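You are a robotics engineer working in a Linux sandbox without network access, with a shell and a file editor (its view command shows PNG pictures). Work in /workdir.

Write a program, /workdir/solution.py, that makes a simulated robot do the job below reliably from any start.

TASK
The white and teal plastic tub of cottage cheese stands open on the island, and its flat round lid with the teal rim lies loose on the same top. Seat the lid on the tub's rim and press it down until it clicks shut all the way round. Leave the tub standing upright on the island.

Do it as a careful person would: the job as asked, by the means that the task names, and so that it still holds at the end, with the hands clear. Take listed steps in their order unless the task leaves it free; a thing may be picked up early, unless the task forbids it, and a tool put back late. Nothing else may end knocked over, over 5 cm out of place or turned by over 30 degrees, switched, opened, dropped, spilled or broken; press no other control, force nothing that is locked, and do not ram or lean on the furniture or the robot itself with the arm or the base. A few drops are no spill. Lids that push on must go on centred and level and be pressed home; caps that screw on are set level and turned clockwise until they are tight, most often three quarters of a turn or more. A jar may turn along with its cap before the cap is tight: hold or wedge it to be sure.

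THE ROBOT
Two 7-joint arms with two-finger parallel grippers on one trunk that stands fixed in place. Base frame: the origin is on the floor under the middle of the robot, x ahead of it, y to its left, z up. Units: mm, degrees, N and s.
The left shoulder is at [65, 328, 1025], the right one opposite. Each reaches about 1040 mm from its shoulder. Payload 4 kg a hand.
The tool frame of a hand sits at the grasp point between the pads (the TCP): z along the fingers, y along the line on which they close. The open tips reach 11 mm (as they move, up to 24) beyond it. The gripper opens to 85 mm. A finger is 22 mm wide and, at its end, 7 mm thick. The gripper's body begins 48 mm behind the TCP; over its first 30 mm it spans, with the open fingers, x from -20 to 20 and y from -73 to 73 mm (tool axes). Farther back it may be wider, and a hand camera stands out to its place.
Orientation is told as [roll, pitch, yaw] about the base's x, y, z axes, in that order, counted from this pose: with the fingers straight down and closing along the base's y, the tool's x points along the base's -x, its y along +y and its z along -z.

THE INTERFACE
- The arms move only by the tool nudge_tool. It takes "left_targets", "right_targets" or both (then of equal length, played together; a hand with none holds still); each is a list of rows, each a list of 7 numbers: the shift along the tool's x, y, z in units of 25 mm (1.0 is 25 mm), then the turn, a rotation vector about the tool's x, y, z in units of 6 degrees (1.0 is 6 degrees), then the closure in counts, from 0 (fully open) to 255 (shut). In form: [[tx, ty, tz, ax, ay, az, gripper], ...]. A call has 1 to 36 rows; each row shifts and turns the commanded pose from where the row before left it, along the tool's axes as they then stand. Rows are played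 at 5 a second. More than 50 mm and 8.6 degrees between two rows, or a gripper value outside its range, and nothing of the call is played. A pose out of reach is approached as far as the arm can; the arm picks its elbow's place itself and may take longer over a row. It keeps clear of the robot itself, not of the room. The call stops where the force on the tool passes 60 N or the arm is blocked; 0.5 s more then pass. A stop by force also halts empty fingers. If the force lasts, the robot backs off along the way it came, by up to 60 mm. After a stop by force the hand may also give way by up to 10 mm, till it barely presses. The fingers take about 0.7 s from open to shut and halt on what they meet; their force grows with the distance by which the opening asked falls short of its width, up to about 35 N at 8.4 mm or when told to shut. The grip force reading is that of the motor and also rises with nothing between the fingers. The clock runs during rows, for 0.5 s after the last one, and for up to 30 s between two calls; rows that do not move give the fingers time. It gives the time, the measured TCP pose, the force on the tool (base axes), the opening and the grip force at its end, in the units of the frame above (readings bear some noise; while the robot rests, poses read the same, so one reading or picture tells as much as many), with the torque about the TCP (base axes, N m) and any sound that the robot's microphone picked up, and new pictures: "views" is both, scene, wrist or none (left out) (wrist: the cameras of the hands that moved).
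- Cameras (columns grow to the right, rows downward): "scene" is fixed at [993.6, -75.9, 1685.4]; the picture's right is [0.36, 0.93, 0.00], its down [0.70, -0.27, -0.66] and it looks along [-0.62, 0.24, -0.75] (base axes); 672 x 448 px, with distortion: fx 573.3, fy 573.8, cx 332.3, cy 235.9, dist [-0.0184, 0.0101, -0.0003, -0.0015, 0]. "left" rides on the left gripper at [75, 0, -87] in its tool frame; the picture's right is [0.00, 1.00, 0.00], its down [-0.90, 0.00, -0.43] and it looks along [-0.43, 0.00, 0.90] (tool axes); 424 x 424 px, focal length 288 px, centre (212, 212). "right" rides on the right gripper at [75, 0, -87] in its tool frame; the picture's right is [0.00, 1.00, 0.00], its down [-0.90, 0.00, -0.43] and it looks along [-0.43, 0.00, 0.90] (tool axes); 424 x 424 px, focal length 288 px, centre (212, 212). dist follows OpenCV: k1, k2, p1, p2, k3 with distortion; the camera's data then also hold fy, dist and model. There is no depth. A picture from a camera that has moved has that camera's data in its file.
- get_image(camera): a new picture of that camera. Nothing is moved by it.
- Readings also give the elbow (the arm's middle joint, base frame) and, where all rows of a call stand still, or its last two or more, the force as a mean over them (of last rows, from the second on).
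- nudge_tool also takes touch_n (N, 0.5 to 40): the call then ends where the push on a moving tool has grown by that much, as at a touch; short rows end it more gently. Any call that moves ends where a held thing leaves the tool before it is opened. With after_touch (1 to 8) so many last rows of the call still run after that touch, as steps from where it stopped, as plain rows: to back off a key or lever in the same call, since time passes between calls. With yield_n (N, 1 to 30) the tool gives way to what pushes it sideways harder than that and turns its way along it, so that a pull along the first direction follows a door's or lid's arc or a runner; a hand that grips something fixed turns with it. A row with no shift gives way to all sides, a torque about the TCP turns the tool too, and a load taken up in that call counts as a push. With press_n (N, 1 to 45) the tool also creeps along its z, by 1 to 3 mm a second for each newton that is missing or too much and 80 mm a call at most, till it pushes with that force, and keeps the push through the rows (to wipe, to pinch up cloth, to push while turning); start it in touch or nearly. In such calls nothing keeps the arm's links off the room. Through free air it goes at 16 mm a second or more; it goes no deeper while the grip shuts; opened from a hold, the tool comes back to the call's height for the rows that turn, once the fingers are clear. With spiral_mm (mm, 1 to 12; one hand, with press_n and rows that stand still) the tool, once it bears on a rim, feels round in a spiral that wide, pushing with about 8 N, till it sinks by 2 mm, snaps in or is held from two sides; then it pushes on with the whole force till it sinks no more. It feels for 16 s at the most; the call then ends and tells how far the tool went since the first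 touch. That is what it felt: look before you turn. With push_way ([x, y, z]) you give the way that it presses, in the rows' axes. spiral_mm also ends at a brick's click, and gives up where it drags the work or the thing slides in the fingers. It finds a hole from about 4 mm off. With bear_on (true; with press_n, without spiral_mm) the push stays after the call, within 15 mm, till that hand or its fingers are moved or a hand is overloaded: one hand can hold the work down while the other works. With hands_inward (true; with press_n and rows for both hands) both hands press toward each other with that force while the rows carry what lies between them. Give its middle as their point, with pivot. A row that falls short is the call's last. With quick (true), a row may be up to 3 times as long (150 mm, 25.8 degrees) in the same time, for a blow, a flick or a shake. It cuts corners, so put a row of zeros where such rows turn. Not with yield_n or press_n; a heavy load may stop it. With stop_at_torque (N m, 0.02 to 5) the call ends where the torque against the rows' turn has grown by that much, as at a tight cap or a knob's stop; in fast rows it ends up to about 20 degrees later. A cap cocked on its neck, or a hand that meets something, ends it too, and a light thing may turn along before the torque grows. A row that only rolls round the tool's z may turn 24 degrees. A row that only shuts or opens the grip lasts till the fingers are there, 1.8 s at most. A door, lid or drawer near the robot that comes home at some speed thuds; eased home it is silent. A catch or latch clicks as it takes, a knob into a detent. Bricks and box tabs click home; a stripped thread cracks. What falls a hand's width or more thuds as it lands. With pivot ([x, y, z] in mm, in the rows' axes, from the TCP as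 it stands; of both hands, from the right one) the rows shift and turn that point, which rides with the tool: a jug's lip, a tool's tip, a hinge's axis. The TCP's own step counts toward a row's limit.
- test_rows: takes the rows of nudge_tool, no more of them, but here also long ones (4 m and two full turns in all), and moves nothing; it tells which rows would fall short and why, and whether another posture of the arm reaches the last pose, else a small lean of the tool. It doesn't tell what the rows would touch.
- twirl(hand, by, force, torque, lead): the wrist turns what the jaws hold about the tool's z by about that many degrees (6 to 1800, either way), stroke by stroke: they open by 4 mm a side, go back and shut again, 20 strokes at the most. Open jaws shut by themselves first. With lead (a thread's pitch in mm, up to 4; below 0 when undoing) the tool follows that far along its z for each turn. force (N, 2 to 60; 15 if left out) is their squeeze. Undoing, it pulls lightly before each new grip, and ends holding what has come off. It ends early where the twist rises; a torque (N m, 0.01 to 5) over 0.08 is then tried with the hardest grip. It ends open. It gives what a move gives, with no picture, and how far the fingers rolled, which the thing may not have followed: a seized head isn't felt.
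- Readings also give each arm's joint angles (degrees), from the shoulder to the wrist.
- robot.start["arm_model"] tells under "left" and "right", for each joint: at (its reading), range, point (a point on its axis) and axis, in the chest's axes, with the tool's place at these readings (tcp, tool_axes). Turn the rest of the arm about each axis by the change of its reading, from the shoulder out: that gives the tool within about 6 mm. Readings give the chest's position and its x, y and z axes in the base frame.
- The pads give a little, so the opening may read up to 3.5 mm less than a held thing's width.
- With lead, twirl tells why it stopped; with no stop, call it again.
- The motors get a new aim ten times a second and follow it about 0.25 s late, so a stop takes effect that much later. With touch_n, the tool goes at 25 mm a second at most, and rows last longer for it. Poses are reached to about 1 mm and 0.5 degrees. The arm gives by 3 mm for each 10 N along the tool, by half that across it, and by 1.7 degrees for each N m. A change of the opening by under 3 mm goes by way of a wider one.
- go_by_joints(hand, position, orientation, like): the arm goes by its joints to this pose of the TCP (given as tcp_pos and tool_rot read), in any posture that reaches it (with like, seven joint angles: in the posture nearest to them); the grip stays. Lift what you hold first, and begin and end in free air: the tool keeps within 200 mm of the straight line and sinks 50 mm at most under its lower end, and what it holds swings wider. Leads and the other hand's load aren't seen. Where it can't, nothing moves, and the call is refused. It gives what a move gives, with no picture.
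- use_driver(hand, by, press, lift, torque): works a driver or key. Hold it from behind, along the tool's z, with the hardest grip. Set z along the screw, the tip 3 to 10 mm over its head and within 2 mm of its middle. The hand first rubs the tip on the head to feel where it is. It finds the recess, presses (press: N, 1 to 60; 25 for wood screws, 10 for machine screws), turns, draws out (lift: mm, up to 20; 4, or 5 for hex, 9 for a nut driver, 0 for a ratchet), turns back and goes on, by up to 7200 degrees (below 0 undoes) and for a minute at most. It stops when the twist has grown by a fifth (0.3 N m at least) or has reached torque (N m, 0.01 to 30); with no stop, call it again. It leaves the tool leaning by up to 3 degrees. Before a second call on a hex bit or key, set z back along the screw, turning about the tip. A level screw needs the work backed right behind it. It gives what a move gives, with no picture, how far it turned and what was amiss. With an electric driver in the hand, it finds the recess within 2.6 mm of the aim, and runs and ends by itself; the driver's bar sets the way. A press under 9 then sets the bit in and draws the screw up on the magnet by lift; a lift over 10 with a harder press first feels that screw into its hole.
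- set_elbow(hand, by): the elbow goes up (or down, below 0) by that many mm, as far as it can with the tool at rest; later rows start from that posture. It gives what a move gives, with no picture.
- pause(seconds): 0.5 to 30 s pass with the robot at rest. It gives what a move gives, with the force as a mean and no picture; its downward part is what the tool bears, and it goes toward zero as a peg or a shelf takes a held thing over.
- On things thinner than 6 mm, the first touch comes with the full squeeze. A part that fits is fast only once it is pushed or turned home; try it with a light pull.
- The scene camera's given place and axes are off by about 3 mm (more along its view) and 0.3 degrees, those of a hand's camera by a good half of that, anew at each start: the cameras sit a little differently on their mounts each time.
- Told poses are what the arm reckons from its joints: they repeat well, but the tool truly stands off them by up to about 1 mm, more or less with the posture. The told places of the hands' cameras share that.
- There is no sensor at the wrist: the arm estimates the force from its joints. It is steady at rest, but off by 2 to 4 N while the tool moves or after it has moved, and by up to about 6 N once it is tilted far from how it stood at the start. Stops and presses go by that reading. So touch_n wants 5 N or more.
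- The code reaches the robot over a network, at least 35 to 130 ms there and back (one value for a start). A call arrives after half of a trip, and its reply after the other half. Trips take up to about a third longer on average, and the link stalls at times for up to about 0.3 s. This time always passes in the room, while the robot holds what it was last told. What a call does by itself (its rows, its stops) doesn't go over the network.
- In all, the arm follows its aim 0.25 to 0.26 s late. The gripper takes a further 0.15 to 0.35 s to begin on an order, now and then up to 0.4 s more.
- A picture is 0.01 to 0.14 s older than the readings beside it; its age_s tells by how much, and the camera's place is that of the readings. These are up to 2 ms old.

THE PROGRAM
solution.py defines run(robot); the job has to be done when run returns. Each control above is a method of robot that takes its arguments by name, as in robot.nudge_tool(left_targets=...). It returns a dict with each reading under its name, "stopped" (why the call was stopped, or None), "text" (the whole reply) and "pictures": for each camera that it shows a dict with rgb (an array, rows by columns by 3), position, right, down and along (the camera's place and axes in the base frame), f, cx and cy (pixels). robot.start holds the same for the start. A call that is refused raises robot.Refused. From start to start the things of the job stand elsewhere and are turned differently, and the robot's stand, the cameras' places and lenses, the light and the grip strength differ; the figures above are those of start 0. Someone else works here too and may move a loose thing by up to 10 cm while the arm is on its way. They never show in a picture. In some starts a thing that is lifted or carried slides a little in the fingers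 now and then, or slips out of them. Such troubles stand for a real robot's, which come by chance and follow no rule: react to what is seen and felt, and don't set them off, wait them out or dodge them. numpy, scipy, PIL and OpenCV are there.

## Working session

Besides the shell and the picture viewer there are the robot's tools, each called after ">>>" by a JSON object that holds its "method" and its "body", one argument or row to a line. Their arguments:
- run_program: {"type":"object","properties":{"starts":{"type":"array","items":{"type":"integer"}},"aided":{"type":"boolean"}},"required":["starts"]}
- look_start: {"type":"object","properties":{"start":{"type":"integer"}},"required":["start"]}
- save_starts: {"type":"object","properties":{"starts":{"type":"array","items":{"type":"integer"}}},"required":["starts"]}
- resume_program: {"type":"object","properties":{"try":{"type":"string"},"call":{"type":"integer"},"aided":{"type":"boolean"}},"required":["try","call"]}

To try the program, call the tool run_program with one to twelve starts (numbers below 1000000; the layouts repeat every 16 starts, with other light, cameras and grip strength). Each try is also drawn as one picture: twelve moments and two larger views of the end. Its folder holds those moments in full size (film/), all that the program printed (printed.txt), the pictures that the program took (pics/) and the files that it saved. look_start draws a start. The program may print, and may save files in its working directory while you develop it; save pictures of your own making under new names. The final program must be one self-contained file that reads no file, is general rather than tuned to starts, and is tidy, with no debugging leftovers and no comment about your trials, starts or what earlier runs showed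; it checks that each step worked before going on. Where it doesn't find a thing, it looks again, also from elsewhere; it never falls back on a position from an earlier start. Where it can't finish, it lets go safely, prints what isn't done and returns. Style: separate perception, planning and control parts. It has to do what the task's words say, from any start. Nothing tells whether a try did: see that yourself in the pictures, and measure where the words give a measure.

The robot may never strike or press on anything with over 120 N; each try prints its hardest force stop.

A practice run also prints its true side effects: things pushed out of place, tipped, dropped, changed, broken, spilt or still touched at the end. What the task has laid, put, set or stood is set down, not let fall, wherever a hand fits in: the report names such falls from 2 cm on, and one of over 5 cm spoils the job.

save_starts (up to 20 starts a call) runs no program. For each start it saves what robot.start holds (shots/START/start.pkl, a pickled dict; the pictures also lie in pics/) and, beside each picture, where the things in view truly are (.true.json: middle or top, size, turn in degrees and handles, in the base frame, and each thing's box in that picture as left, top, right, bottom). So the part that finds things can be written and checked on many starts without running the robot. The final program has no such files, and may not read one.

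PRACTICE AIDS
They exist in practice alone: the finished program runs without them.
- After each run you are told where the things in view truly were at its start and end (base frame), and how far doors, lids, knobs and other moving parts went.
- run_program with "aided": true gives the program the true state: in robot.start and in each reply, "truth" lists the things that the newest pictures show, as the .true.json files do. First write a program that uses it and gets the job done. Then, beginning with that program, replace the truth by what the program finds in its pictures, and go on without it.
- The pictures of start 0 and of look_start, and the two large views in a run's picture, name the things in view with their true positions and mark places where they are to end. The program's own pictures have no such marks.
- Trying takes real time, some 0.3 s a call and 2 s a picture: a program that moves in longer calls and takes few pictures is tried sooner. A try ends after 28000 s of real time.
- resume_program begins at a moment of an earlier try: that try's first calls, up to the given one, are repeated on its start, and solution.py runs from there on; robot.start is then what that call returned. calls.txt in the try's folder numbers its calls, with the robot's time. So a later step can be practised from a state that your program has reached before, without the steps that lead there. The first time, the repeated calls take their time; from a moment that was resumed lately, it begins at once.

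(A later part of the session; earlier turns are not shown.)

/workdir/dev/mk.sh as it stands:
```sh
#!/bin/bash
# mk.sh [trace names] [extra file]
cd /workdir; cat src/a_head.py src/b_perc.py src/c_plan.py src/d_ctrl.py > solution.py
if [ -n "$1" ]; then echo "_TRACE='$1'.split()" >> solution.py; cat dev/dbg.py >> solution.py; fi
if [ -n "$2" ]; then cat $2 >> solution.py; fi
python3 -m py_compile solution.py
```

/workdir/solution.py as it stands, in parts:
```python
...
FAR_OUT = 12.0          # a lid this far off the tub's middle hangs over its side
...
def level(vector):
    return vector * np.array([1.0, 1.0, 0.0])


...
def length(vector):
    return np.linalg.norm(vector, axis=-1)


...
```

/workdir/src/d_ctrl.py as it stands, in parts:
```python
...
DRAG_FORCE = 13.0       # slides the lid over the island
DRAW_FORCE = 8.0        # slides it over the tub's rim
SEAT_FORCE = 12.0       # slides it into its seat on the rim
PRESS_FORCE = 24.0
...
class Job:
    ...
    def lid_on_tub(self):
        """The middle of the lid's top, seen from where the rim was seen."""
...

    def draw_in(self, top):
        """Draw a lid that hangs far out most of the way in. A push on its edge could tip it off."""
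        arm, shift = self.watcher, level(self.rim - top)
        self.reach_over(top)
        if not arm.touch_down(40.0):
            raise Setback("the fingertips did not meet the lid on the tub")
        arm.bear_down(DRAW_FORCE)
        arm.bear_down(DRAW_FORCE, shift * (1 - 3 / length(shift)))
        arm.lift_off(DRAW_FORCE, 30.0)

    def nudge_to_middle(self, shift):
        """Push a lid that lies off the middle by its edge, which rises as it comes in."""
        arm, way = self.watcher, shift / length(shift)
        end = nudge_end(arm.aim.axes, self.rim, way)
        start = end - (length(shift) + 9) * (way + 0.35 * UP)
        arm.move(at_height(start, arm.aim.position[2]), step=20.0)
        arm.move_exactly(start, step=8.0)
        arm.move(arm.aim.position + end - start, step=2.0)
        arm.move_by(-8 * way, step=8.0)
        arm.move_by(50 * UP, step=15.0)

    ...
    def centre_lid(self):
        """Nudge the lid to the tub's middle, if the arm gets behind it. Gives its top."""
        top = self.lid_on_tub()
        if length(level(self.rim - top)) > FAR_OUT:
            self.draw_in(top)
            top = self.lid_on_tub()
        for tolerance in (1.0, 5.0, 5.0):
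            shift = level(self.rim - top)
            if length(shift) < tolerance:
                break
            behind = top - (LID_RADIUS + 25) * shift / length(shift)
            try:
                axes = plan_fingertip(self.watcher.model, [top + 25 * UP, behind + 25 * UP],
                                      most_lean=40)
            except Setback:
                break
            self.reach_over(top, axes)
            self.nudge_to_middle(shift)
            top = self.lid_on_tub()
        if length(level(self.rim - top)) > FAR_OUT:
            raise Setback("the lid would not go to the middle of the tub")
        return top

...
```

>>> {"method": "run_program", "body": {
  "starts": [0,1,2,3,4,5,7,9,10,11,14,15],
  "aided": true
}}

```text
start 0: the program ran to its end; ended at 457 s after 256 calls; force stops 0; side effects: none; picture: runs/102_start0/film.png
truly, at the start (base frame, mm): dairy tub middle [709.0, 247.0, 969.0], turned 84.0 degrees; lid middle [643.0, -64.0, 919.0], turned -45.0 degrees
truly, at the end (base frame, mm): dairy tub middle [705.0, 245.0, 969.0], turned 83.0 degrees; lid middle [705.0, 245.0, 1022.0], turned -51.0 degrees
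truly, parts that move: island cupboard right door turns from 0 (shut) to 95 (open) degrees: 0 at the start, 0 to 0 on the way, 0 at the end
   INJECT 0 17.1
110 lid_on_tub [14.6 13.6  4.5] tub[709, 247, 969]t0 lid[723, 261, 1026]t9
   >> TUB MOVED [709.0, 247.0, 969.0] [700. 241. 969.] 122.0
123 draw_in None tub[701, 241, 969]t0 lid[713, 253, 1026]t9
127 lid_on_tub [4.9 5.2 4.5] tub[701, 241, 969]t0 lid[713, 253, 1026]t9
141 nudge_to_middle None tub[701, 241, 969]t0 lid[709, 248, 1027]t8
145 lid_on_tub [ 0.7 -0.2  4.5] tub[701, 241, 969]t0 lid[709, 248, 1027]t8
165 lid_on_tub [ 1.6 -0.6  4.5] tub[701, 241, 969]t0 lid[710, 247, 1026]t8
178 nudge_to_middle None tub[701, 241, 969]t0 lid[708, 247, 1026]t7
182 lid_on_tub [ 0.1 -1.   4.5] tub[701, 241, 969]t0 lid[708, 247, 1026]t7
228 lid_on_tub [ 2.5 -1.8  4.5] tub[701, 242, 969]t0 lid[711, 246, 1026]t8
242 nudge_to_middle None tub[701, 242, 969]t0 lid[707, 247, 1026]t7
246 lid_on_tub [-1.3 -1.4  4.5] tub[701, 242, 969]t0 lid[707, 247, 1026]t7
292 lid_on_tub [2.6 1.5 4.5] tub[701, 242, 969]t0 lid[711, 249, 1026]t8
307 nudge_to_middle None tub[701, 242, 969]t0 lid[710, 249, 1026]t8
311 lid_on_tub [1.6 0.8 4.5] tub[701, 242, 969]t0 lid[710, 249, 1026]t8
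!! 352.8 press_shut the lid did not click tub[701, 243, 969]t0 lid[701, 243, 1023]t0
Setback: the lid did not click.
375 lid_on_tub [-6.9 -4.8  4.5] tub[701, 243, 969]t0 lid[701, 243, 1023]t0
390 nudge_to_middle None tub[703, 244, 969]t0 lid[703, 244, 1023]t0
394 lid_on_tub [-5.2 -3.8  4.5] tub[703, 244, 969]t0 lid[703, 244, 1023]t0
407 nudge_to_middle None tub[704, 245, 969]t0 lid[705, 246, 1023]t0
410 lid_on_tub [-3.6 -2.3  4.5] tub[704, 245, 969]t0 lid[705, 246, 1023]t0
   heard snap 420.3 {'touch_n': 38.0}
424 press_shut None tub[704, 245, 969]t0 lid[704, 245, 1022]t0
428 lid_on_tub [-3.8 -2.5  4.5] tub[704, 245, 969]t0 lid[704, 245, 1022]t0
457 lid_on_tub [-3.5 -2.2  4.5] tub[705, 245, 969]t0 lid[705, 245, 1022]t0
The lid is shut all round and the tub stands on the island.

start 1: the program ran to its end; ended at 931 s after 553 calls; force stops 0; side effects: yoghurt tub/cap on the floor; yoghurt tub was pushed out of place; picture: runs/102_start1/film.png
truly, at the start (base frame, mm): dairy tub middle [498.0, 258.0, 969.0], turned -131.0 degrees; lid middle [679.0, -99.0, 919.0], turned -45.0 degrees
truly, at the end (base frame, mm): dairy tub middle [420.0, 235.0, 969.0], turned -131.0 degrees
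truly, parts that move: island cupboard right door turns from 0 (shut) to 95 (open) degrees: 0 at the start, 0 to 0 on the way, 0 at the end
t180
Setback: the lid does not lie on the tub.
   INJECT -90 26.4
!! 352.1 lid_on_tub the lid does not lie on the tub tub[469, 231, 969]t0 lid[360, 139, 919]t180
!! 352.1 press_shut the lid does not lie on the tub tub[469, 231, 969]t0 lid[360, 139, 919]t180
Setback: the lid does not lie on the tub.
Setback: found no edge where a hand can pinch the lid.
Setback: found no edge where a hand can pinch the lid.
   INJECT -60 26.2
624 lid_on_tub [33.6  3.2  4.5] tub[469, 231, 969]t0 lid[502, 234, 1024]t12
   >> TUB MOVED [469.0, 231.0, 969.0] [442. 229. 969.] 635.9
637 draw_in None tub[442, 229, 969]t0 lid[476, 232, 1024]t12
641 lid_on_tub [7.4 0.4 4.5] tub[442, 229, 969]t0 lid[476, 232, 1024]t12
654 nudge_to_middle None tub[442, 229, 969]t0 lid[474, 232, 1024]t11
658 lid_on_tub [5.4 0.8 4.5] tub[442, 229, 969]t0 lid[474, 232, 1024]t11
671 nudge_to_middle None tub[442, 229, 969]t0 lid[473, 232, 1025]t11
675 lid_on_tub [4.2 0.5 4.5] tub[442, 229, 969]t0 lid[473, 232, 1025]t11
706 lid_on_tub [-0.4 -1.3  4.5] tub[436, 229, 969]t0 lid[468, 230, 1024]t12
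719 nudge_to_middle None tub[436, 234, 969]t0 lid[469, 236, 1024]t12
723 lid_on_tub [-0.1  5.2  4.5] tub[436, 234, 969]t0 lid[469, 236, 1024]t12
737 nudge_to_middle None tub[436, 234, 969]t0 lid[470, 229, 1024]t12
741 lid_on_tub [ 1.7 -2.1  4.5] tub[436, 234, 969]t0 lid[470, 229, 1024]t12
   >> TUB MOVED [436.0, 234.0, 969.0] [420. 235. 969.] 753.2
!! 753.2 press_shut the fingertips did not meet the lid on the tub tub[420, 235, 969]t0 lid[476, 228, 989]t68
Setback: the fingertips did not meet the lid on the tub.
   stop 760.5 stopped in row 2 (right hand): the arm was blocked (forearm on something outside); the commanded pose is now the measured one
   reach 858.6 left  row 7 (row 7: the arm would meet the other arm; short by 19.0 mm and 5.0 degrees)
Setback: the left hand did not get there (left hand out of reach, approached as far as the arm can: row 7 (row 7: the arm would meet the other arm; short by 19.0 mm and 5.0 degrees)).
   reach 861.2 left  row 3 (row 3: the arm would meet the other arm; short by 18.0 mm and 6.0 degrees)
Setback: the left hand did not get there (left hand out of reach, approached as far as the arm can: row 3 (row 3: the arm would meet the other arm; short by 18.0 mm and 6.0 degrees)).
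   reach 861.9 right row 1 (row 1: the arm would meet the other arm; short by 32.0 mm and 3.0 degrees)
   heard thud 880.2 {}
Setback: the lid is nowhere to be seen.
Not done: the lid is not shut on the tub.

start 2: the program ran to its end; ended at 187 s after 118 calls; force stops 0; side effects: none; picture: runs/102_start2/film.png
truly, at the start (base frame, mm): dairy tub middle [479.0, 175.0, 969.0], turned 15.0 degrees; lid middle [643.0, -63.0, 919.0], turned -45.0 degrees
truly, at the end (base frame, mm): dairy tub middle [479.0, 174.0, 969.0], turned 15.0 degrees; lid middle [479.0, 174.0, 1022.0], turned -26.0 degrees
truly, parts that move: island cupboard right door turns from 0 (shut) to 95 (open) degrees: 0 at the start, 0 to 0 on the way, 0 at the end
   INJECT 60 13.2
108 lid_on_tub [-5.2 16.2  4.5] tub[479, 175, 969]t0 lid[473, 191, 1026]t9
120 draw_in None tub[479, 175, 969]t0 lid[477, 186, 1026]t8
124 lid_on_tub [-1.  11.2  4.5] tub[479, 175, 969]t0 lid[477, 186, 1026]t8
136 nudge_to_middle None tub[479, 174, 969]t0 lid[479, 174, 1023]t0
141 lid_on_tub [ 0.4 -0.6  4.5] tub[479, 174, 969]t0 lid[479, 174, 1023]t0
   heard snap 150.6 {'touch_n': 38.0}
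154 press_shut None tub[479, 174, 969]t0 lid[479, 174, 1022]t0
158 lid_on_tub [ 0.3 -0.5  4.5] tub[479, 174, 969]t0 lid[479, 174, 1022]t0
186 lid_on_tub [ 0.8 -1.1  4.5] tub[479, 174, 969]t0 lid[479, 174, 1022]t0
The lid is shut all round and the tub stands on the island.

start 3: the program ran to its end; ended at 1067 s after 589 calls; force stops 0; side effects: none; picture: runs/102_start3/film.png
truly, at the start (base frame, mm): dairy tub middle [545.0, 59.0, 969.0], turned -99.0 degrees; lid middle [679.0, -99.0, 919.0], turned -45.0 degrees
truly, at the end (base frame, mm): dairy tub middle [556.0, 84.0, 969.0], turned -81.0 degrees
truly, parts that move: island cupboard right door turns from 0 (shut) to 95 (open) degrees: 0 at the start, 0 to 0 on the way, 0 at the end
lid[676, 136, 919]t180
!! 423.4 press_shut the lid does not lie on the tub tub[535, 51, 969]t0 lid[676, 136, 919]t180
Setback: the lid does not lie on the tub.
   heard thud 549.1 {}
Setback: the lid has slipped out of the fingers.
   stop 549.9 stopped in row 1 (right hand): the held thing left the tool; the commanded pose is now the measured one
   >> TUB MOVED [535.0, 51.0, 969.0] [553.  69. 969.] 572.0
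   >> TUB MOVED [553.0, 69.0, 969.0] [567.  85. 969.] 572.0
   >> TUB MOVED [567.0, 85.0, 969.0] [572.  90. 969.] 572.0
   >> TUB MOVED [572.0, 90.0, 969.0] [594. 114. 969.] 573.6
   INJECT 0 14.9
652 lid_on_tub [16.5 13.3  4.5] tub[594, 114, 969]t0 lid[610, 127, 1026]t9
   >> TUB MOVED [594.0, 114.0, 969.0] [584. 105. 969.] 663.4
665 draw_in None tub[584, 105, 969]t0 lid[598, 117, 1026]t9
669 lid_on_tub [3.8 3.2 4.5] tub[584, 105, 969]t0 lid[598, 117, 1026]t9
681 nudge_to_middle None tub[584, 105, 969]t0 lid[595, 114, 1026]t8
685 lid_on_tub [0.1 0.1 4.5] tub[584, 105, 969]t0 lid[595, 114, 1026]t8
705 lid_on_tub [ 2.5 -0.3  4.5] tub[584, 105, 969]t0 lid[597, 114, 1026]t8
718 nudge_to_middle None tub[584, 105, 969]t0 lid[597, 114, 1026]t8
722 lid_on_tub [ 2.4 -0.1  4.5] tub[584, 105, 969]t0 lid[597, 114, 1026]t8
767 lid_on_tub [ 1.6 -0.3  4.5] tub[584, 106, 969]t0 lid[596, 114, 1026]t8
779 nudge_to_middle None tub[584, 106, 969]t0 lid[596, 114, 1026]t8
783 lid_on_tub [ 1.  -0.5  4.5] tub[584, 106, 969]t0 lid[596, 114, 1026]t8
827 lid_on_tub [-0.6  1.3  4.5] tub[580, 101, 969]t0 lid[594, 116, 1026]t9
840 nudge_to_middle None tub[580, 101, 969]t0 lid[594, 116, 1026]t9
844 lid_on_tub [-0.8  1.6  4.5] tub[580, 101, 969]t0 lid[594, 116, 1026]t9
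!! 886.5 press_shut the lid did not click tub[577, 100, 969]t0 lid[600, 118, 1025]t11
Setback: the lid did not click.
   stop 893.3 stopped in row 2 (right hand): the arm was blocked; the commanded pose is now the measured one
908 lid_on_tub [5.4 3.7 4.5] tub[577, 100, 969]t0 lid[600, 118, 1025]t11
922 nudge_to_middle None tub[577, 100, 969]t0 lid[595, 115, 1025]t10
926 lid_on_tub [0.5 0.3 4.5] tub[577, 100, 969]t0 lid[595, 115, 1025]t10
   >> TUB MOVED [578.0, 101.0, 969.0] [556.  84. 969.] 937.8
!! 937.8 press_shut the fingertips did not meet the lid on the tub tub[556, 84, 969]t0 lid[592, 127, 962]t87
Setback: the fingertips did not meet the lid on the tub.
Setback: the lid is nowhere to be seen.
Setback: the lid is nowhere to be seen.
Setback: the lid is nowhere to be seen.
Not done: the lid is not shut on the tub.

start 4: the program ran to its end; ended at 891 s after 483 calls; force stops 0; side effects: none; picture: runs/102_start4/film.png
truly, at the start (base frame, mm): dairy tub middle [774.0, 223.0, 969.0], turned -83.0 degrees; lid middle [679.0, -169.0, 919.0], turned -45.0 degrees
truly, at the end (base frame, mm): dairy tub middle [776.0, 224.0, 969.0], turned -89.0 degrees; lid middle [776.0, 224.0, 1022.0], turned -45.0 degrees; large paddle board middle [1008.0, 556.0, 922.0], turned -99.0 degrees
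truly, parts that move: island cupboard right door turns from 0 (shut) to 95 (open) degrees: 0 at the start, 0 to 0 on the way, 0 at the end
w 8 (left hand): the arm was blocked; the commanded pose is now the measured one
507 lid_on_tub [0.7 1.3 4.5] tub[774, 220, 969]t0 lid[779, 228, 1026]t7
520 nudge_to_middle None tub[774, 220, 969]t0 lid[778, 225, 1026]t7
524 lid_on_tub [-0.2 -1.6  4.5] tub[774, 220, 969]t0 lid[778, 225, 1026]t7
   stop 566.7 stopped in row 8 (left hand): the arm was blocked; the commanded pose is now the measured one
572 lid_on_tub [ 1.  -0.7  4.5] tub[775, 221, 969]t0 lid[779, 226, 1026]t6
585 nudge_to_middle None tub[775, 221, 969]t0 lid[779, 226, 1026]t6
590 lid_on_tub [ 1.3 -0.7  4.5] tub[775, 221, 969]t0 lid[779, 226, 1026]t6
   stop 630.8 stopped in row 8 (left hand): the arm was blocked; the commanded pose is now the measured one
!! 633.3 press_shut the lid did not click tub[775, 221, 969]t0 lid[779, 226, 1026]t6
Setback: the lid did not click.
642 lid_on_tub [ 0.6 -1.3  4.5] tub[775, 221, 969]t0 lid[779, 226, 1026]t6
655 nudge_to_middle None tub[775, 222, 969]t0 lid[779, 226, 1026]t6
659 lid_on_tub [ 0.9 -0.7  4.5] tub[775, 222, 969]t0 lid[779, 226, 1026]t6
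   stop 681.9 stopped in row 8 (left hand): the arm was blocked; the commanded pose is now the measured one
688 lid_on_tub [ 0.7 -0.7  4.5] tub[775, 222, 969]t0 lid[779, 226, 1026]t6
701 nudge_to_middle None tub[775, 222, 969]t0 lid[778, 226, 1026]t6
705 lid_on_tub [ 0.  -1.   4.5] tub[775, 222, 969]t0 lid[778, 226, 1026]t6
   stop 746.9 stopped in row 8 (left hand): the arm was blocked; the commanded pose is now the measured one
752 lid_on_tub [1.3 0.5 4.5] tub[775, 222, 969]t0 lid[779, 227, 1026]t6
766 nudge_to_middle None tub[775, 222, 969]t0 lid[779, 227, 1026]t6
770 lid_on_tub [1.6 0.5 4.5] tub[775, 222, 969]t0 lid[779, 227, 1026]t6
   stop 810.5 stopped in row 8 (left hand): the arm was blocked; the commanded pose is now the measured one
816 lid_on_tub [-0.3 -1.   4.5] tub[775, 222, 969]t0 lid[778, 226, 1026]t6
828 nudge_to_middle None tub[775, 225, 969]t0 lid[779, 229, 1026]t6
832 lid_on_tub [0.8 1.7 4.5] tub[775, 225, 969]t0 lid[779, 229, 1026]t6
   heard snap 856.6 {'spiral_mm': 6, 'press_n': 24.0}
   stop 856.6 stopped in row 7 (left hand): it sank and bears again, or is held from two sides; the commanded pose is now the measured one
858 press_shut None tub[776, 224, 969]t0 lid[776, 224, 1022]t0
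862 lid_on_tub [-2.6 -2.3  4.5] tub[776, 224, 969]t0 lid[776, 224, 1022]t0
891 lid_on_tub [-2.2 -2.2  4.5] tub[776, 224, 969]t0 lid[776, 224, 1022]t0
The lid is shut all round and the tub stands on the island.

start 5: the program ran to its end; ended at 198 s after 120 calls; force stops 0; side effects: none; picture: runs/102_start5/film.png
truly, at the start (base frame, mm): dairy tub middle [637.0, 131.0, 969.0], turned -118.0 degrees; lid middle [714.0, -134.0, 919.0], turned -45.0 degrees
truly, at the end (base frame, mm): lid middle [637.0, 130.0, 1022.0], turned -46.0 degrees
truly, parts that move: island cupboard right door turns from 0 (shut) to 95 (open) degrees: 0 at the start, 0 to 0 on the way, 0 at the end
   INJECT 60 16.3
111 lid_on_tub [ 1.1 19.4  4.5] tub[637, 131, 969]t0 lid[638, 151, 1026]t9
   >> TUB MOVED [637.0, 131.0, 969.0] [637. 125. 971.] 123.4
125 draw_in None tub[636, 130, 969]t0 lid[638, 141, 1026]t8
129 lid_on_tub [ 1.2 10.1  4.5] tub[636, 130, 969]t0 lid[638, 141, 1026]t8
145 nudge_to_middle None tub[636, 130, 969]t0 lid[636, 130, 1023]t0
149 lid_on_tub [-0.8 -1.5  4.5] tub[636, 130, 969]t0 lid[636, 130, 1023]t0
   heard snap 159.7 {'touch_n': 38.0}
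164 press_shut None tub[636, 130, 969]t0 lid[636, 130, 1022]t0
168 lid_on_tub [-0.8 -1.2  4.5] tub[636, 130, 969]t0 lid[636, 130, 1022]t0
198 lid_on_tub [-0.6 -1.4  4.5] tub[637, 130, 969]t0 lid[637, 130, 1022]t0
The lid is shut all round and the tub stands on the island.

start 7: the program ran to its end; ended at 610 s after 330 calls; force stops 0; side effects: yoghurt tub was pushed out of place; picture: runs/102_start7/film.png
truly, at the start (base frame, mm): dairy tub middle [737.0, 262.0, 969.0], turned -162.0 degrees
truly, at the end (base frame, mm): dairy tub middle [685.0, 226.0, 969.0], turned -162.0 degrees; lid middle [685.0, 226.0, 1022.0], turned -9.0 degrees
truly, parts that move: island cupboard right door turns from 0 (shut) to 95 (open) degrees: 0 at the start, 0 to 0 on the way, 0 at the end
   INJECT 0 26.6
115 lid_on_tub [23.4 19.8  4.5] tub[737, 262, 969]t0 lid[760, 282, 1024]t11
   >> TUB MOVED [737.0, 262.0, 969.0] [719. 247. 969.] 127.5
129 draw_in None tub[719, 247, 969]t0 lid[741, 267, 1025]t10
133 lid_on_tub [4.3 5.  4.5] tub[719, 247, 969]t0 lid[741, 267, 1025]t10
147 nudge_to_middle None tub[719, 247, 969]t0 lid[737, 262, 1025]t9
151 lid_on_tub [-0.4 -0.   4.5] tub[719, 247, 969]t0 lid[737, 262, 1025]t9
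171 lid_on_tub [3.3 1.9 4.5] tub[719, 248, 969]t0 lid[740, 264, 1025]t10
184 nudge_to_middle None tub[719, 248, 969]t0 lid[740, 263, 1025]t10
188 lid_on_tub [3.  1.7 4.5] tub[719, 248, 969]t0 lid[740, 263, 1025]t10
235 lid_on_tub [1.5 1.6 4.5] tub[713, 244, 969]t0 lid[738, 263, 1024]t11
247 nudge_to_middle None tub[713, 244, 969]t0 lid[737, 262, 1024]t11
252 lid_on_tub [0.1 0.4 4.5] tub[713, 244, 969]t0 lid[737, 262, 1024]t11
   >> TUB MOVED [713.0, 244.0, 969.0] [693. 233. 969.] 280.9
   >> TUB MOVED [693.0, 232.0, 969.0] [685. 229. 969.] 284.9
!! 289.1 lid_on_tub the lid does not lie on the tub tub[685, 229, 969]t0 lid[779, 285, 919]t180
!! 289.1 press_shut the lid does not lie on the tub tub[685, 229, 969]t0 lid[779, 285, 919]t180
Setback: the lid does not lie on the tub.
   INJECT 120 19.5
488 lid_on_tub [ 3.3 19.2  4.5] tub[686, 230, 969]t0 lid[688, 249, 1026]t9
   >> TUB MOVED [686.0, 230.0, 969.0] [684. 223. 971.] 501.1
502 draw_in None tub[685, 226, 969]t0 lid[685, 242, 1026]t8
506 lid_on_tub [-0.2 11.7  4.5] tub[685, 226, 969]t0 lid[685, 242, 1026]t8
   stop 539.0 stopped in row 8 (right hand): the arm was blocked; the commanded pose is now the measured one
545 lid_on_tub [-0.2  2.3  4.5] tub[685, 225, 969]t0 lid[685, 231, 1026]t6
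   heard snap 575.4 {'spiral_mm': 6, 'press_n': 24.0}
   stop 575.4 stopped in row 8 (right hand): it sank and bears again, or is held from two sides; the commanded pose is now the measured one
577 press_shut None tub[685, 226, 969]t0 lid[685, 226, 1022]t0
581 lid_on_tub [-0.7 -4.3  4.5] tub[685, 226, 969]t0 lid[685, 226, 1022]t0
610 lid_on_tub [-0.4 -3.9  4.5] tub[685, 226, 969]t0 lid[685, 226, 1022]t0
The lid is shut all round and the tub stands on the island.

start 9: the program ran to its end; ended at 865 s after 491 calls; force stops 0; side effects: yoghurt tub was pushed out of place; picture: runs/102_start9/film.png
truly, at the start (base frame, mm): dairy tub middle [778.0, -21.0, 969.0], turned 123.0 degrees; lid middle [679.0, -99.0, 919.0], turned -45.0 degrees
truly, at the end (base frame, mm): dairy tub middle [714.0, -4.0, 969.0], turned 120.0 degrees; lid middle [714.0, -4.0, 1022.0], turned 136.0 degrees
truly, parts that move: island cupboard right door turns from 0 (shut) to 95 (open) degrees: 0 at the start, 0 to 0 on the way, 0 at the end
id[757, -23, 1025]t10
468 nudge_to_middle None tub[735, -14, 969]t0 lid[757, -23, 1025]t10
472 lid_on_tub [ 5.7 -1.5  4.5] tub[735, -14, 969]t0 lid[757, -23, 1025]t10
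484 nudge_to_middle None tub[735, -14, 969]t0 lid[757, -23, 1025]t10
488 lid_on_tub [ 5.6 -1.2  4.5] tub[735, -14, 969]t0 lid[757, -23, 1025]t10
503 nudge_to_middle None tub[735, -14, 969]t0 lid[757, -23, 1025]t10
507 lid_on_tub [ 5.8 -1.3  4.5] tub[735, -14, 969]t0 lid[757, -23, 1025]t10
   stop 531.1 stopped in row 8 (left hand): the arm was blocked; the commanded pose is now the measured one
536 lid_on_tub [ 3.3 -1.1  4.5] tub[732, -12, 969]t0 lid[755, -23, 1025]t10
552 nudge_to_middle None tub[732, -12, 969]t0 lid[755, -23, 1025]t10
556 lid_on_tub [ 2.5 -1.2  4.5] tub[732, -12, 969]t0 lid[755, -23, 1025]t10
   >> TUB MOVED [729.0, -11.0, 969.0] [722. -10. 969.] 593.8
   stop 596.4 stopped in row 8 (left hand): the arm was blocked; the commanded pose is now the measured one
602 lid_on_tub [-3.3 -3.6  4.5] tub[722, -10, 969]t0 lid[749, -25, 1024]t11
616 nudge_to_middle None tub[722, -10, 969]t0 lid[752, -22, 1024]t11
620 lid_on_tub [0.6 0.3 4.5] tub[722, -10, 969]t0 lid[752, -22, 1024]t11
   >> TUB MOVED [722.0, -10.0, 969.0] [718.  -5. 970.] 648.7
   stop 651.4 stopped in row 8 (left hand): the arm was blocked; the commanded pose is now the measured one
!! 656.8 lid_on_tub the lid does not lie on the tub tub[715, -5, 969]t0 lid[812, -34, 919]t180
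!! 656.8 press_shut the lid does not lie on the tub tub[715, -5, 969]t0 lid[812, -34, 919]t180
Setback: the lid does not lie on the tub.
   stop 662.1 stopped in row 4 (right hand): the arm was blocked (forearm on something outside); the commanded pose is now the measured one
   INJECT 60 17.7
784 lid_on_tub [-5.2 23.5  4.5] tub[715, -5, 969]t0 lid[709, 19, 1025]t10
   >> TUB MOVED [715.0, -5.0, 969.0] [718. -13. 972.] 795.5
   >> TUB MOVED [718.0, -13.0, 972.0] [714.  -4. 969.] 796.9
797 draw_in None tub[714, -4, 969]t0 lid[712, 9, 1026]t8
801 lid_on_tub [-2.6 13.5  4.5] tub[714, -4, 969]t0 lid[712, 9, 1026]t8
814 nudge_to_middle None tub[714, -4, 969]t0 lid[714, -5, 1023]t0
818 lid_on_tub [-1.2 -0.2  4.5] tub[714, -4, 969]t0 lid[714, -5, 1023]t0
   heard snap 828.2 {'touch_n': 38.0}
832 press_shut None tub[714, -4, 969]t0 lid[714, -4, 1022]t0
836 lid_on_tub [-1.   0.   4.5] tub[714, -4, 969]t0 lid[714, -4, 1022]t0
865 lid_on_tub [-0.7 -0.1  4.5] tub[714, -4, 969]t0 lid[714, -4, 1022]t0
The lid is shut all round and the tub stands on the island.

start 10: the program ran to its end; ended at 1010 s after 543 calls; force stops 0; side effects: none; picture: runs/102_start10/film.png
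truly, at the start (base frame, mm): dairy tub middle [452.0, 398.0, 969.0], turned -171.0 degrees; lid middle [679.0, -99.0, 919.0], turned -45.0 degrees
truly, at the end (base frame, mm): dairy tub middle [449.0, 395.0, 969.0], turned -167.0 degrees; lid middle [449.0, 395.0, 1022.0], turned -25.0 degrees
truly, parts that move: island cupboard right door turns from 0 (shut) to 95 (open) degrees: 0 at the start, 0 to 0 on the way, 0 at the end
6
515 nudge_to_middle None tub[449, 385, 969]t0 lid[451, 408, 1025]t9
519 lid_on_tub [-0.7  9.5  4.5] tub[449, 385, 969]t0 lid[451, 408, 1025]t9
532 nudge_to_middle None tub[449, 385, 969]t0 lid[452, 395, 1026]t7
536 lid_on_tub [ 0.5 -3.9  4.5] tub[449, 385, 969]t0 lid[452, 395, 1026]t7
583 lid_on_tub [2.  4.7 4.5] tub[449, 386, 969]t0 lid[453, 403, 1026]t9
596 nudge_to_middle None tub[449, 386, 969]t0 lid[451, 395, 1026]t7
600 lid_on_tub [-0.7 -3.2  4.5] tub[449, 386, 969]t0 lid[451, 395, 1026]t7
!! 641.1 press_shut the lid did not click tub[448, 387, 969]t0 lid[454, 402, 1026]t8
Setback: the lid did not click.
650 lid_on_tub [2.1 3.4 4.5] tub[448, 387, 969]t0 lid[454, 402, 1026]t8
664 nudge_to_middle None tub[448, 387, 969]t0 lid[452, 396, 1026]t7
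668 lid_on_tub [ 0.3 -2.3  4.5] tub[448, 387, 969]t0 lid[452, 396, 1026]t7
697 lid_on_tub [1.3 2.4 4.5] tub[448, 388, 969]t0 lid[453, 401, 1026]t8
709 nudge_to_middle None tub[448, 388, 969]t0 lid[451, 396, 1026]t7
713 lid_on_tub [-0.4 -2.3  4.5] tub[448, 388, 969]t0 lid[451, 396, 1026]t7
759 lid_on_tub [1.9 3.3 4.5] tub[448, 389, 969]t0 lid[453, 402, 1026]t8
772 nudge_to_middle None tub[448, 389, 969]t0 lid[451, 397, 1026]t7
777 lid_on_tub [-0.1 -1.6  4.5] tub[448, 389, 969]t0 lid[451, 397, 1026]t7
822 lid_on_tub [5.  3.  4.5] tub[448, 390, 969]t0 lid[457, 401, 1026]t8
836 nudge_to_middle None tub[448, 390, 969]t0 lid[452, 397, 1026]t7
840 lid_on_tub [ 1.2 -1.6  4.5] tub[448, 390, 969]t0 lid[452, 397, 1026]t7
!! 881.1 press_shut the lid did not click tub[448, 390, 969]t0 lid[449, 393, 1026]t6
Setback: the lid did not click.
890 lid_on_tub [-2.3 -5.3  4.5] tub[448, 390, 969]t0 lid[449, 393, 1026]t6
904 nudge_to_middle None tub[448, 391, 969]t0 lid[450, 395, 1026]t6
908 lid_on_tub [-0.9 -3.6  4.5] tub[448, 391, 969]t0 lid[450, 395, 1026]t6
938 lid_on_tub [-0.4 -2.5  4.5] tub[449, 392, 969]t0 lid[451, 396, 1026]t6
950 nudge_to_middle None tub[449, 395, 969]t0 lid[451, 399, 1026]t6
954 lid_on_tub [-0.   0.3  4.5] tub[449, 395, 969]t0 lid[451, 399, 1026]t6
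   heard snap 975.6 {'spiral_mm': 6, 'press_n': 24.0}
   stop 975.6 stopped in row 8 (left hand): it sank and bears again, or is held from two sides; the commanded pose is now the measured one
977 press_shut None tub[449, 395, 969]t0 lid[449, 395, 1022]t0
981 lid_on_tub [-2.3 -3.6  4.5] tub[449, 395, 969]t0 lid[449, 395, 1022]t0
1010 lid_on_tub [-2.1 -3.6  4.5] tub[449, 395, 969]t0 lid[449, 395, 1022]t0
The lid is shut all round and the tub stands on the island.

start 11: the program ran to its end; ended at 513 s after 273 calls; force stops 0; side effects: none; picture: runs/102_start11/film.png
truly, at the start (base frame, mm): dairy tub middle [593.0, 104.0, 969.0], turned -79.0 degrees; lid middle [643.0, -134.0, 919.0], turned -45.0 degrees
truly, at the end (base frame, mm): dairy tub middle [590.0, 100.0, 969.0], turned -82.0 degrees; lid middle [590.0, 100.0, 1022.0], turned -59.0 degrees
truly, parts that move: island cupboard right door turns from 0 (shut) to 95 (open) degrees: 0 at the start, 0 to 0 on the way, 0 at the end
   INJECT 0 14.6
91 lid_on_tub [12.5 13.4  4.5] tub[593, 104, 969]t0 lid[606, 118, 1026]t9
   >> TUB MOVED [593.0, 104.0, 969.0] [587.  97. 969.] 102.9
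104 draw_in None tub[587, 98, 969]t0 lid[597, 110, 1026]t8
108 lid_on_tub [3.5 5.5 4.5] tub[587, 98, 969]t0 lid[597, 110, 1026]t8
121 nudge_to_middle None tub[587, 98, 969]t0 lid[592, 102, 1026]t7
125 lid_on_tub [-0.9 -1.9  4.5] tub[587, 98, 969]t0 lid[592, 102, 1026]t7
157 lid_on_tub [2.3 2.1 4.5] tub[587, 98, 969]t0 lid[596, 106, 1026]t8
172 nudge_to_middle None tub[587, 98, 969]t0 lid[593, 104, 1026]t7
176 lid_on_tub [ 0.2 -0.8  4.5] tub[587, 98, 969]t0 lid[593, 104, 1026]t7
220 lid_on_tub [2.2 2.7 4.5] tub[587, 99, 969]t0 lid[596, 107, 1026]t8
234 nudge_to_middle None tub[587, 99, 969]t0 lid[592, 103, 1026]t7
238 lid_on_tub [-1.2 -1.7  4.5] tub[587, 99, 969]t0 lid[592, 103, 1026]t7
284 lid_on_tub [-3.1 -1.4  4.5] tub[587, 99, 969]t0 lid[590, 103, 1026]t6
299 nudge_to_middle None tub[587, 99, 969]t0 lid[590, 103, 1026]t6
304 lid_on_tub [-3.3 -1.2  4.5] tub[587, 99, 969]t0 lid[590, 103, 1026]t6
!! 348.0 press_shut the lid did not click tub[589, 99, 969]t0 lid[591, 102, 1026]t6
Setback: the lid did not click.
372 lid_on_tub [-1.9 -2.1  4.5] tub[589, 99, 969]t0 lid[591, 102, 1026]t6
385 nudge_to_middle None tub[590, 101, 969]t0 lid[593, 104, 1026]t6
389 lid_on_tub [-0.5 -0.2  4.5] tub[590, 101, 969]t0 lid[593, 104, 1026]t6
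409 lid_on_tub [-0.2 -0.5  4.5] tub[590, 101, 969]t0 lid[593, 104, 1026]t6
447 lid_on_tub [0.6 1.4 4.5] tub[590, 101, 969]t0 lid[594, 106, 1026]t6
461 nudge_to_middle None tub[590, 101, 969]t0 lid[592, 101, 1026]t3
465 lid_on_tub [-1.1 -3.   4.5] tub[590, 101, 969]t0 lid[592, 101, 1026]t3
   heard snap 475.6 {'touch_n': 38.0}
480 press_shut None tub[590, 100, 969]t0 lid[590, 100, 1022]t0
484 lid_on_tub [-2.5 -3.6  4.5] tub[590, 100, 969]t0 lid[590, 100, 1022]t0
513 lid_on_tub [-2.6 -3.8  4.5] tub[590, 100, 969]t0 lid[590, 100, 1022]t0
The lid is shut all round and the tub stands on the island.

start 14: the program ran to its end; ended at 493 s after 295 calls; force stops 0; side effects: none; picture: runs/102_start14/film.png
truly, at the start (base frame, mm): dairy tub middle [804.0, 260.0, 969.0], turned -49.0 degrees; lid middle [643.0, -64.0, 919.0], turned -45.0 degrees
truly, at the end (base frame, mm): dairy tub middle [782.0, 272.0, 969.0], turned 20.0 degrees; lid middle [947.0, 265.0, 919.0], turned -97.0 degrees
truly, parts that move: island cupboard right door turns from 0 (shut) to 95 (open) degrees: 0 at the start, 0 to 0 on the way, 0 at the end
d[834, 266, 1024]t11
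   >> TUB MOVED [804.0, 260.0, 969.0] [780. 256. 969.] 123.4
125 draw_in None tub[780, 256, 969]t0 lid[810, 262, 1024]t11
128 lid_on_tub [5.8 2.9 4.5] tub[780, 256, 969]t0 lid[810, 262, 1024]t11
144 nudge_to_middle None tub[780, 256, 969]t0 lid[810, 262, 1024]t11
148 lid_on_tub [5.5 3.  4.5] tub[780, 256, 969]t0 lid[810, 262, 1024]t11
162 nudge_to_middle None tub[780, 256, 969]t0 lid[809, 262, 1025]t11
166 lid_on_tub [5.5 2.5 4.5] tub[780, 256, 969]t0 lid[809, 262, 1025]t11
181 nudge_to_middle None tub[780, 256, 969]t0 lid[809, 262, 1025]t11
185 lid_on_tub [5.5 2.8 4.5] tub[780, 256, 969]t0 lid[809, 262, 1025]t11
   stop 210.7 stopped in row 8 (left hand): the arm was blocked; the commanded pose is now the measured one
216 lid_on_tub [ 1.7 -0.1  4.5] tub[774, 254, 969]t0 lid[806, 259, 1024]t11
231 nudge_to_middle None tub[774, 254, 969]t0 lid[806, 259, 1024]t11
235 lid_on_tub [ 2.1 -0.7  4.5] tub[774, 254, 969]t0 lid[806, 259, 1024]t11
   >> TUB MOVED [774.0, 254.0, 969.0] [765. 252. 969.] 272.5
   stop 275.2 stopped in row 8 (left hand): the arm was blocked; the commanded pose is now the measured one
281 lid_on_tub [-3.2 -1.5  4.5] tub[765, 252, 969]t0 lid[801, 258, 1024]t12
   >> TUB MOVED [765.0, 252.0, 969.0] [774. 254. 969.] 290.5
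293 nudge_to_middle None tub[774, 253, 969]t0 lid[946, 266, 922]t176
!! 296.7 lid_on_tub the lid does not lie on the tub tub[774, 253, 969]t0 lid[947, 265, 919]t180
!! 296.7 press_shut the lid does not lie on the tub tub[774, 253, 969]t0 lid[947, 265, 919]t180
Setback: the lid does not lie on the tub.
   >> TUB MOVED [774.0, 253.0, 969.0] [783. 257. 973.] 328.6
Setback: the fingertips cannot get at the lid.
   >> TUB MOVED [783.0, 257.0, 973.0] [775. 252. 969.] 331.2
   >> TUB MOVED [775.0, 252.0, 969.0] [784. 254. 973.] 353.6
Setback: the fingertips cannot get at the lid.
   >> TUB MOVED [784.0, 253.0, 973.0] [776. 250. 969.] 355.7
   >> TUB MOVED [776.0, 250.0, 969.0] [784. 243. 970.] 379.0
Setback: the fingertips cannot get at the lid.
   >> TUB MOVED [781.0, 243.0, 969.0] [778. 259. 969.] 411.7
Setback: the fingertips cannot get at the lid.
   >> TUB MOVED [776.0, 258.0, 969.0] [782. 257. 969.] 437.5
Setback: the fingertips cannot get at the lid.
   >> TUB MOVED [782.0, 257.0, 969.0] [786. 252. 969.] 461.2
Setback: the fingertips cannot get at the lid.
   >> TUB MOVED [786.0, 252.0, 969.0] [782. 272. 969.] 490.9
Setback: the fingertips cannot get at the lid.
Not done: the lid is not shut on the tub.

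start 15: the program ran to its end; ended at 178 s after 112 calls; force stops 0; side effects: none; picture: runs/102_start15/film.png
truly, at the start (base frame, mm): dairy tub middle [769.0, 249.0, 969.0], turned 175.0 degrees; lid middle [714.0, -134.0, 919.0], turned -45.0 degrees
truly, at the end (base frame, mm): dairy tub middle [770.0, 248.0, 969.0], turned 175.0 degrees; lid middle [770.0, 248.0, 1022.0], turned -49.0 degrees
truly, parts that move: island cupboard right door turns from 0 (shut) to 95 (open) degrees: 0 at the start, 0 to 0 on the way, 0 at the end
   INJECT 90 15.0
96 lid_on_tub [-5.3 17.   4.5] tub[769, 249, 969]t0 lid[764, 266, 1026]t9
108 draw_in None tub[770, 248, 969]t0 lid[766, 261, 1026]t8
112 lid_on_tub [-3.  11.9  4.5] tub[770, 248, 969]t0 lid[766, 261, 1026]t8
126 nudge_to_middle None tub[770, 248, 969]t0 lid[770, 248, 1023]t0
131 lid_on_tub [ 0.8 -0.8  4.5] tub[770, 248, 969]t0 lid[770, 248, 1023]t0
   heard snap 141.2 {'touch_n': 38.0}
145 press_shut None tub[770, 248, 969]t0 lid[770, 248, 1022]t0
149 lid_on_tub [ 0.7 -0.5  4.5] tub[770, 248, 969]t0 lid[770, 248, 1022]t0
178 lid_on_tub [ 1.  -0.6  4.5] tub[770, 248, 969]t0 lid[770, 248, 1022]t0
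The lid is shut all round and the tub stands on the island.
```

```bash
cd /workdir && python3 - <<'EOF'
p='src/d_ctrl.py';s=open(p).read()
s=s.replace('''DRAW_FORCE = 8.0        # slides it over the tub's rim
''','')
a=s.index('    def draw_in(self');b=s.index('    def nudge_to_middle')
s=s[:a]+s[b:]
s=s.replace('''        if length(level(self.rim - top)) > FAR_OUT:
            self.draw_in(top)
            top = self.lid_on_tub()
''','')
open(p,'w').write(s)
EOF
dev/mk.sh; awk 'length>100{print FILENAME": "FNR}' solution.py; diff dev/solution_v6.py solution.py; cp solution.py dev/solution_v7.py; md5sum solution.py
```

```text
22a23
> BEAD_RADIUS = 41.0      # inside the raised bead round the lid's top
24a26
> FAR_OUT = 12.0          # a lid this far off the tub's middle hangs over its side
35c37,38
< FINGER_THICKNESS = 7.0
---
> FINGER_THICKNESS = 7.0  # at its end
> FINGER_BACK = 15.5      # its thickness farther back
223,224c226,231
<     inside, outside = (share_above(view, view.teal, label.centre, k * label.radius, 0.15, normal)
<                        for k in (0.8, 1.2))
---
>     inside, near, outside, far = (
>         share_above(view, view.teal, label.centre, k * label.radius, 0.15, normal)
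>         for k in (0.8, 1.1, 1.2, 1.3))
>     if inside < 0.3 and near > 0.7 and far < 0.35:
>         # Under glare the bead stands out more than the label's edge.
>         return label._replace(radius=label.radius * LABEL_RADIUS / BEAD_RADIUS)
344a352,363
> def tub_moved_with_lid(view, rim, lid_top):
>     """Whether the tub has left its place too. A lid that is off alone bares the bright rim."""
>     offset = length(level(lid_top - rim))
>     if not FAR_OUT < offset < TUB_RADIUS - 7:
>         return offset > FAR_OUT
>     spokes = direction(heading_of(rim - lid_top) + np.arange(-35.0, 36.0, 5.0))
>     radii = TUB_RADIUS + np.arange(-3.0, 6.0, 0.5)
>     light = view.sample(view.light, rim + spokes[:, None] * radii[:, None])
>     across = np.median(np.nan_to_num(light), axis=0)
>     return across[:8].max() - across[-5:].mean() < 0.3
> 
> 
401c420
< HOOK_TILT = 11.5        # the lid slopes by this much as it is hooked on
---
> HOOK_TILT = 13.0        # the lid slopes by this much as it is hooked on
646a666,674
> def rise_to_clear_rim(tool, gap, rim):
>     """How far the hand must rise so that its lower finger slides out without dragging the tub."""
>     position, axes = tool
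>     ahead = axes[:, 2]
>     to_rim = (length(level(rim - position)) - TUB_RADIUS) / length(level(ahead))
>     underside = position[2] + to_rim * ahead[2] - gap / 2 - FINGER_BACK
>     return max(rim[2] + 2.0 - underside, 0.0)
> 
> 
678a707
> PUSH_STEPS = [1.0] * 13 + [2.0, 3.0] + [4.0] * 4    # slow until the lid is met
852a882,888
>     def push_down(self, steps, most_force):
>         """Go down by these steps in one motion, so that the push only grows."""
>         down = self.aim.axes.T @ -UP
>         rows = [[*map(float, down * step / 25), 0.0, 0.0, 0.0, self.closure] for step in steps]
>         self._play(rows, Pose(self.aim.position - sum(steps) * UP, self.aim.axes),
>                    touch_n=most_force)
> 
1194a1231
>         hooked = arm.pose
1195a1233
>         arm.move_by(rise_to_clear_rim(hooked, arm.gap, self.rim) * UP, step=2.0)
1204c1242,1243
<         lid = self.lid_in(self.look(self.watcher, self.rim, 250))
---
>         view = self.look(self.watcher, self.rim, 250)
>         lid = self.lid_in(view)
1207,1208c1246
<         if length(level(lid.top - self.rim)) > TUB_RADIUS - 7:
<             # No lid balances that far out, so the tub has been moved along with it.
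---
>         if tub_moved_with_lid(view, self.rim, lid.top):
1224c1262
<         """Press on the lid in one push from just above it, so that it goes right home."""
---
>         """Press on the lid. If the push dips before the click, the lid catches short of home."""
1226a1265,1266
>         if not self.link.clicked:
>             arm.push_down(PUSH_STEPS, HARD_PRESS_FORCE)
1269c1309
<         if length(level(self.rim - top)) > 12:
---
>         if length(level(self.rim - top)) > FAR_OUT:
09a3020dae2027b12d63514a65557761  solution.py
```

>>> {"method": "run_program", "body": {
  "starts": [230328,326169,571850,739867,347884,546189,79902,768495,813584,910817,218002,724291]
}}

```text
start 230328: the program ran to its end; ended at 207 s after 118 calls; force stops 0; side effects: none; picture: runs/103_start230328/film.png
truly, at the start (base frame, mm): dairy tub middle [701.0, -67.0, 969.0], turned 176.0 degrees; lid middle [410.0, 50.0, 919.0], turned -90.0 degrees
truly, at the end (base frame, mm): dairy tub middle [701.0, -67.0, 969.0], turned 176.0 degrees; lid middle [701.0, -67.0, 1022.0], turned -139.0 degrees
The lid is shut all round and the tub stands on the island.

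start 326169: the program ran to its end; ended at 174 s after 113 calls; force stops 0; side effects: none; picture: runs/103_start326169/film.png
truly, at the start (base frame, mm): dairy tub middle [778.0, -21.0, 969.0], turned 123.0 degrees; lid middle [679.0, -99.0, 919.0], turned -45.0 degrees
truly, at the end (base frame, mm): dairy tub middle [778.0, -21.0, 969.0], turned 123.0 degrees; lid middle [778.0, -21.0, 1022.0], turned -68.0 degrees
truly, parts that move: island cupboard right door turns from 0 (shut) to 95 (open) degrees: 0 at the start, 0 to 0 on the way, 0 at the end
The lid is shut all round and the tub stands on the island.

start 571850: the program ran to its end; ended at 162 s after 95 calls; force stops 0; side effects: none; picture: runs/103_start571850/film.png
truly, at the start (base frame, mm): dairy tub middle [452.0, 398.0, 969.0], turned -172.0 degrees; lid middle [679.0, -99.0, 919.0], turned -45.0 degrees
truly, at the end (base frame, mm): dairy tub middle [452.0, 398.0, 969.0], turned -172.0 degrees; lid middle [452.0, 398.0, 1022.0], turned -27.0 degrees
truly, parts that move: island cupboard right door turns from 0 (shut) to 95 (open) degrees: 0 at the start, 0 to 0 on the way, 0 at the end
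The lid is shut all round and the tub stands on the island.

start 739867: the program ran to its end; ended at 182 s after 111 calls; force stops 0; side effects: none; picture: runs/103_start739867/film.png
truly, at the start (base frame, mm): dairy tub middle [593.0, 104.0, 969.0], turned -79.0 degrees; lid middle [643.0, -134.0, 919.0], turned -45.0 degrees
truly, at the end (base frame, mm): dairy tub middle [593.0, 103.0, 969.0], turned -79.0 degrees; lid middle [593.0, 103.0, 1022.0], turned -42.0 degrees
truly, parts that move: island cupboard right door turns from 0 (shut) to 95 (open) degrees: 0 at the start, 0 to 0 on the way, 0 at the end
The lid is shut all round and the tub stands on the island.

start 347884: the program ran to its end; ended at 177 s after 111 calls; force stops 0; side effects: none; picture: runs/103_start347884/film.png
truly, at the start (base frame, mm): dairy tub middle [696.0, 301.0, 969.0], turned 74.0 degrees; lid middle [643.0, -64.0, 919.0], turned -45.0 degrees
truly, at the end (base frame, mm): dairy tub middle [696.0, 301.0, 969.0], turned 74.0 degrees; lid middle [696.0, 301.0, 1022.0], turned -48.0 degrees
truly, parts that move: island cupboard right door turns from 0 (shut) to 95 (open) degrees: 0 at the start, 0 to 0 on the way, 0 at the end
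The lid is shut all round and the tub stands on the island.

start 546189: the program ran to its end; ended at 158 s after 96 calls; force stops 0; side effects: none; picture: runs/103_start546189/film.png
truly, at the start (base frame, mm): dairy tub middle [691.0, 120.0, 969.0], turned -14.0 degrees; lid middle [643.0, -134.0, 919.0], turned -45.0 degrees
truly, at the end (base frame, mm): dairy tub middle [691.0, 119.0, 969.0], turned -14.0 degrees; lid middle [691.0, 119.0, 1022.0], turned -56.0 degrees
truly, parts that move: island cupboard right door turns from 0 (shut) to 95 (open) degrees: 0 at the start, 0 to 0 on the way, 0 at the end
The lid is shut all round and the tub stands on the island.

start 79902: the program ran to its end; ended at 181 s after 109 calls; force stops 0; side effects: none; picture: runs/103_start79902/film.png
truly, at the start (base frame, mm): dairy tub middle [804.0, 260.0, 969.0], turned -49.0 degrees; lid middle [643.0, -63.0, 919.0], turned -45.0 degrees
truly, at the end (base frame, mm): dairy tub middle [804.0, 260.0, 969.0], turned -49.0 degrees; lid middle [804.0, 260.0, 1022.0], turned -52.0 degrees
truly, parts that move: island cupboard right door turns from 0 (shut) to 95 (open) degrees: 0 at the start, 0 to 0 on the way, 0 at the end
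The lid is shut all round and the tub stands on the island.

start 768495: the program ran to its end; ended at 180 s after 110 calls; force stops 0; side effects: none; picture: runs/103_start768495/film.png
truly, at the start (base frame, mm): dairy tub middle [769.0, 249.0, 969.0], turned 175.0 degrees; lid middle [714.0, -134.0, 919.0], turned -45.0 degrees
truly, at the end (base frame, mm): dairy tub middle [770.0, 249.0, 969.0], turned 175.0 degrees; lid middle [770.0, 249.0, 1022.0], turned -54.0 degrees
truly, parts that move: island cupboard right door turns from 0 (shut) to 95 (open) degrees: 0 at the start, 0 to 0 on the way, 0 at the end
The lid is shut all round and the tub stands on the island.

start 813584: the program ran to its end; ended at 164 s after 99 calls; force stops 0; side effects: none; picture: runs/103_start813584/film.png
truly, at the start (base frame, mm): dairy tub middle [709.0, 247.0, 969.0], turned 84.0 degrees; lid middle [643.0, -64.0, 919.0], turned -45.0 degrees
truly, at the end (base frame, mm): dairy tub middle [709.0, 247.0, 969.0], turned 84.0 degrees; lid middle [709.0, 247.0, 1022.0], turned -48.0 degrees
truly, parts that move: island cupboard right door turns from 0 (shut) to 95 (open) degrees: 0 at the start, 0 to 0 on the way, 0 at the end
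The lid is shut all round and the tub stands on the island.

start 910817: the program ran to its end; ended at 152 s after 98 calls; force stops 0; side effects: none; picture: runs/103_start910817/film.png
truly, at the start (base frame, mm): dairy tub middle [498.0, 258.0, 969.0], turned -131.0 degrees; lid middle [679.0, -99.0, 919.0], turned -45.0 degrees
truly, at the end (base frame, mm): dairy tub middle [498.0, 257.0, 969.0], turned -131.0 degrees; lid middle [498.0, 257.0, 1022.0], turned -32.0 degrees
truly, parts that move: island cupboard right door turns from 0 (shut) to 95 (open) degrees: 0 at the start, 0 to 0 on the way, 0 at the end
The lid is shut all round and the tub stands on the island.

start 218002: the program ran to its end; ended at 172 s after 108 calls; force stops 0; side effects: none; picture: runs/103_start218002/film.png
truly, at the start (base frame, mm): dairy tub middle [479.0, 175.0, 969.0], turned 15.0 degrees; lid middle [643.0, -64.0, 919.0], turned -45.0 degrees
truly, at the end (base frame, mm): dairy tub middle [479.0, 174.0, 969.0], turned 15.0 degrees; lid middle [479.0, 174.0, 1022.0], turned -19.0 degrees
truly, parts that move: island cupboard right door turns from 0 (shut) to 95 (open) degrees: 0 at the start, 0 to 0 on the way, 0 at the end
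The lid is shut all round and the tub stands on the island.

start 724291: the program ran to its end; ended at 169 s after 107 calls; force stops 0; side effects: none; picture: runs/103_start724291/film.png
truly, at the start (base frame, mm): dairy tub middle [545.0, 59.0, 969.0], turned -99.0 degrees; lid middle [679.0, -99.0, 919.0], turned -45.0 degrees
truly, at the end (base frame, mm): dairy tub middle [545.0, 58.0, 969.0], turned -99.0 degrees; lid middle [545.0, 58.0, 1022.0], turned -25.0 degrees
truly, parts that move: island cupboard right door turns from 0 (shut) to 95 (open) degrees: 0 at the start, 0 to 0 on the way, 0 at the end
The lid is shut all round and the tub stands on the island.
```

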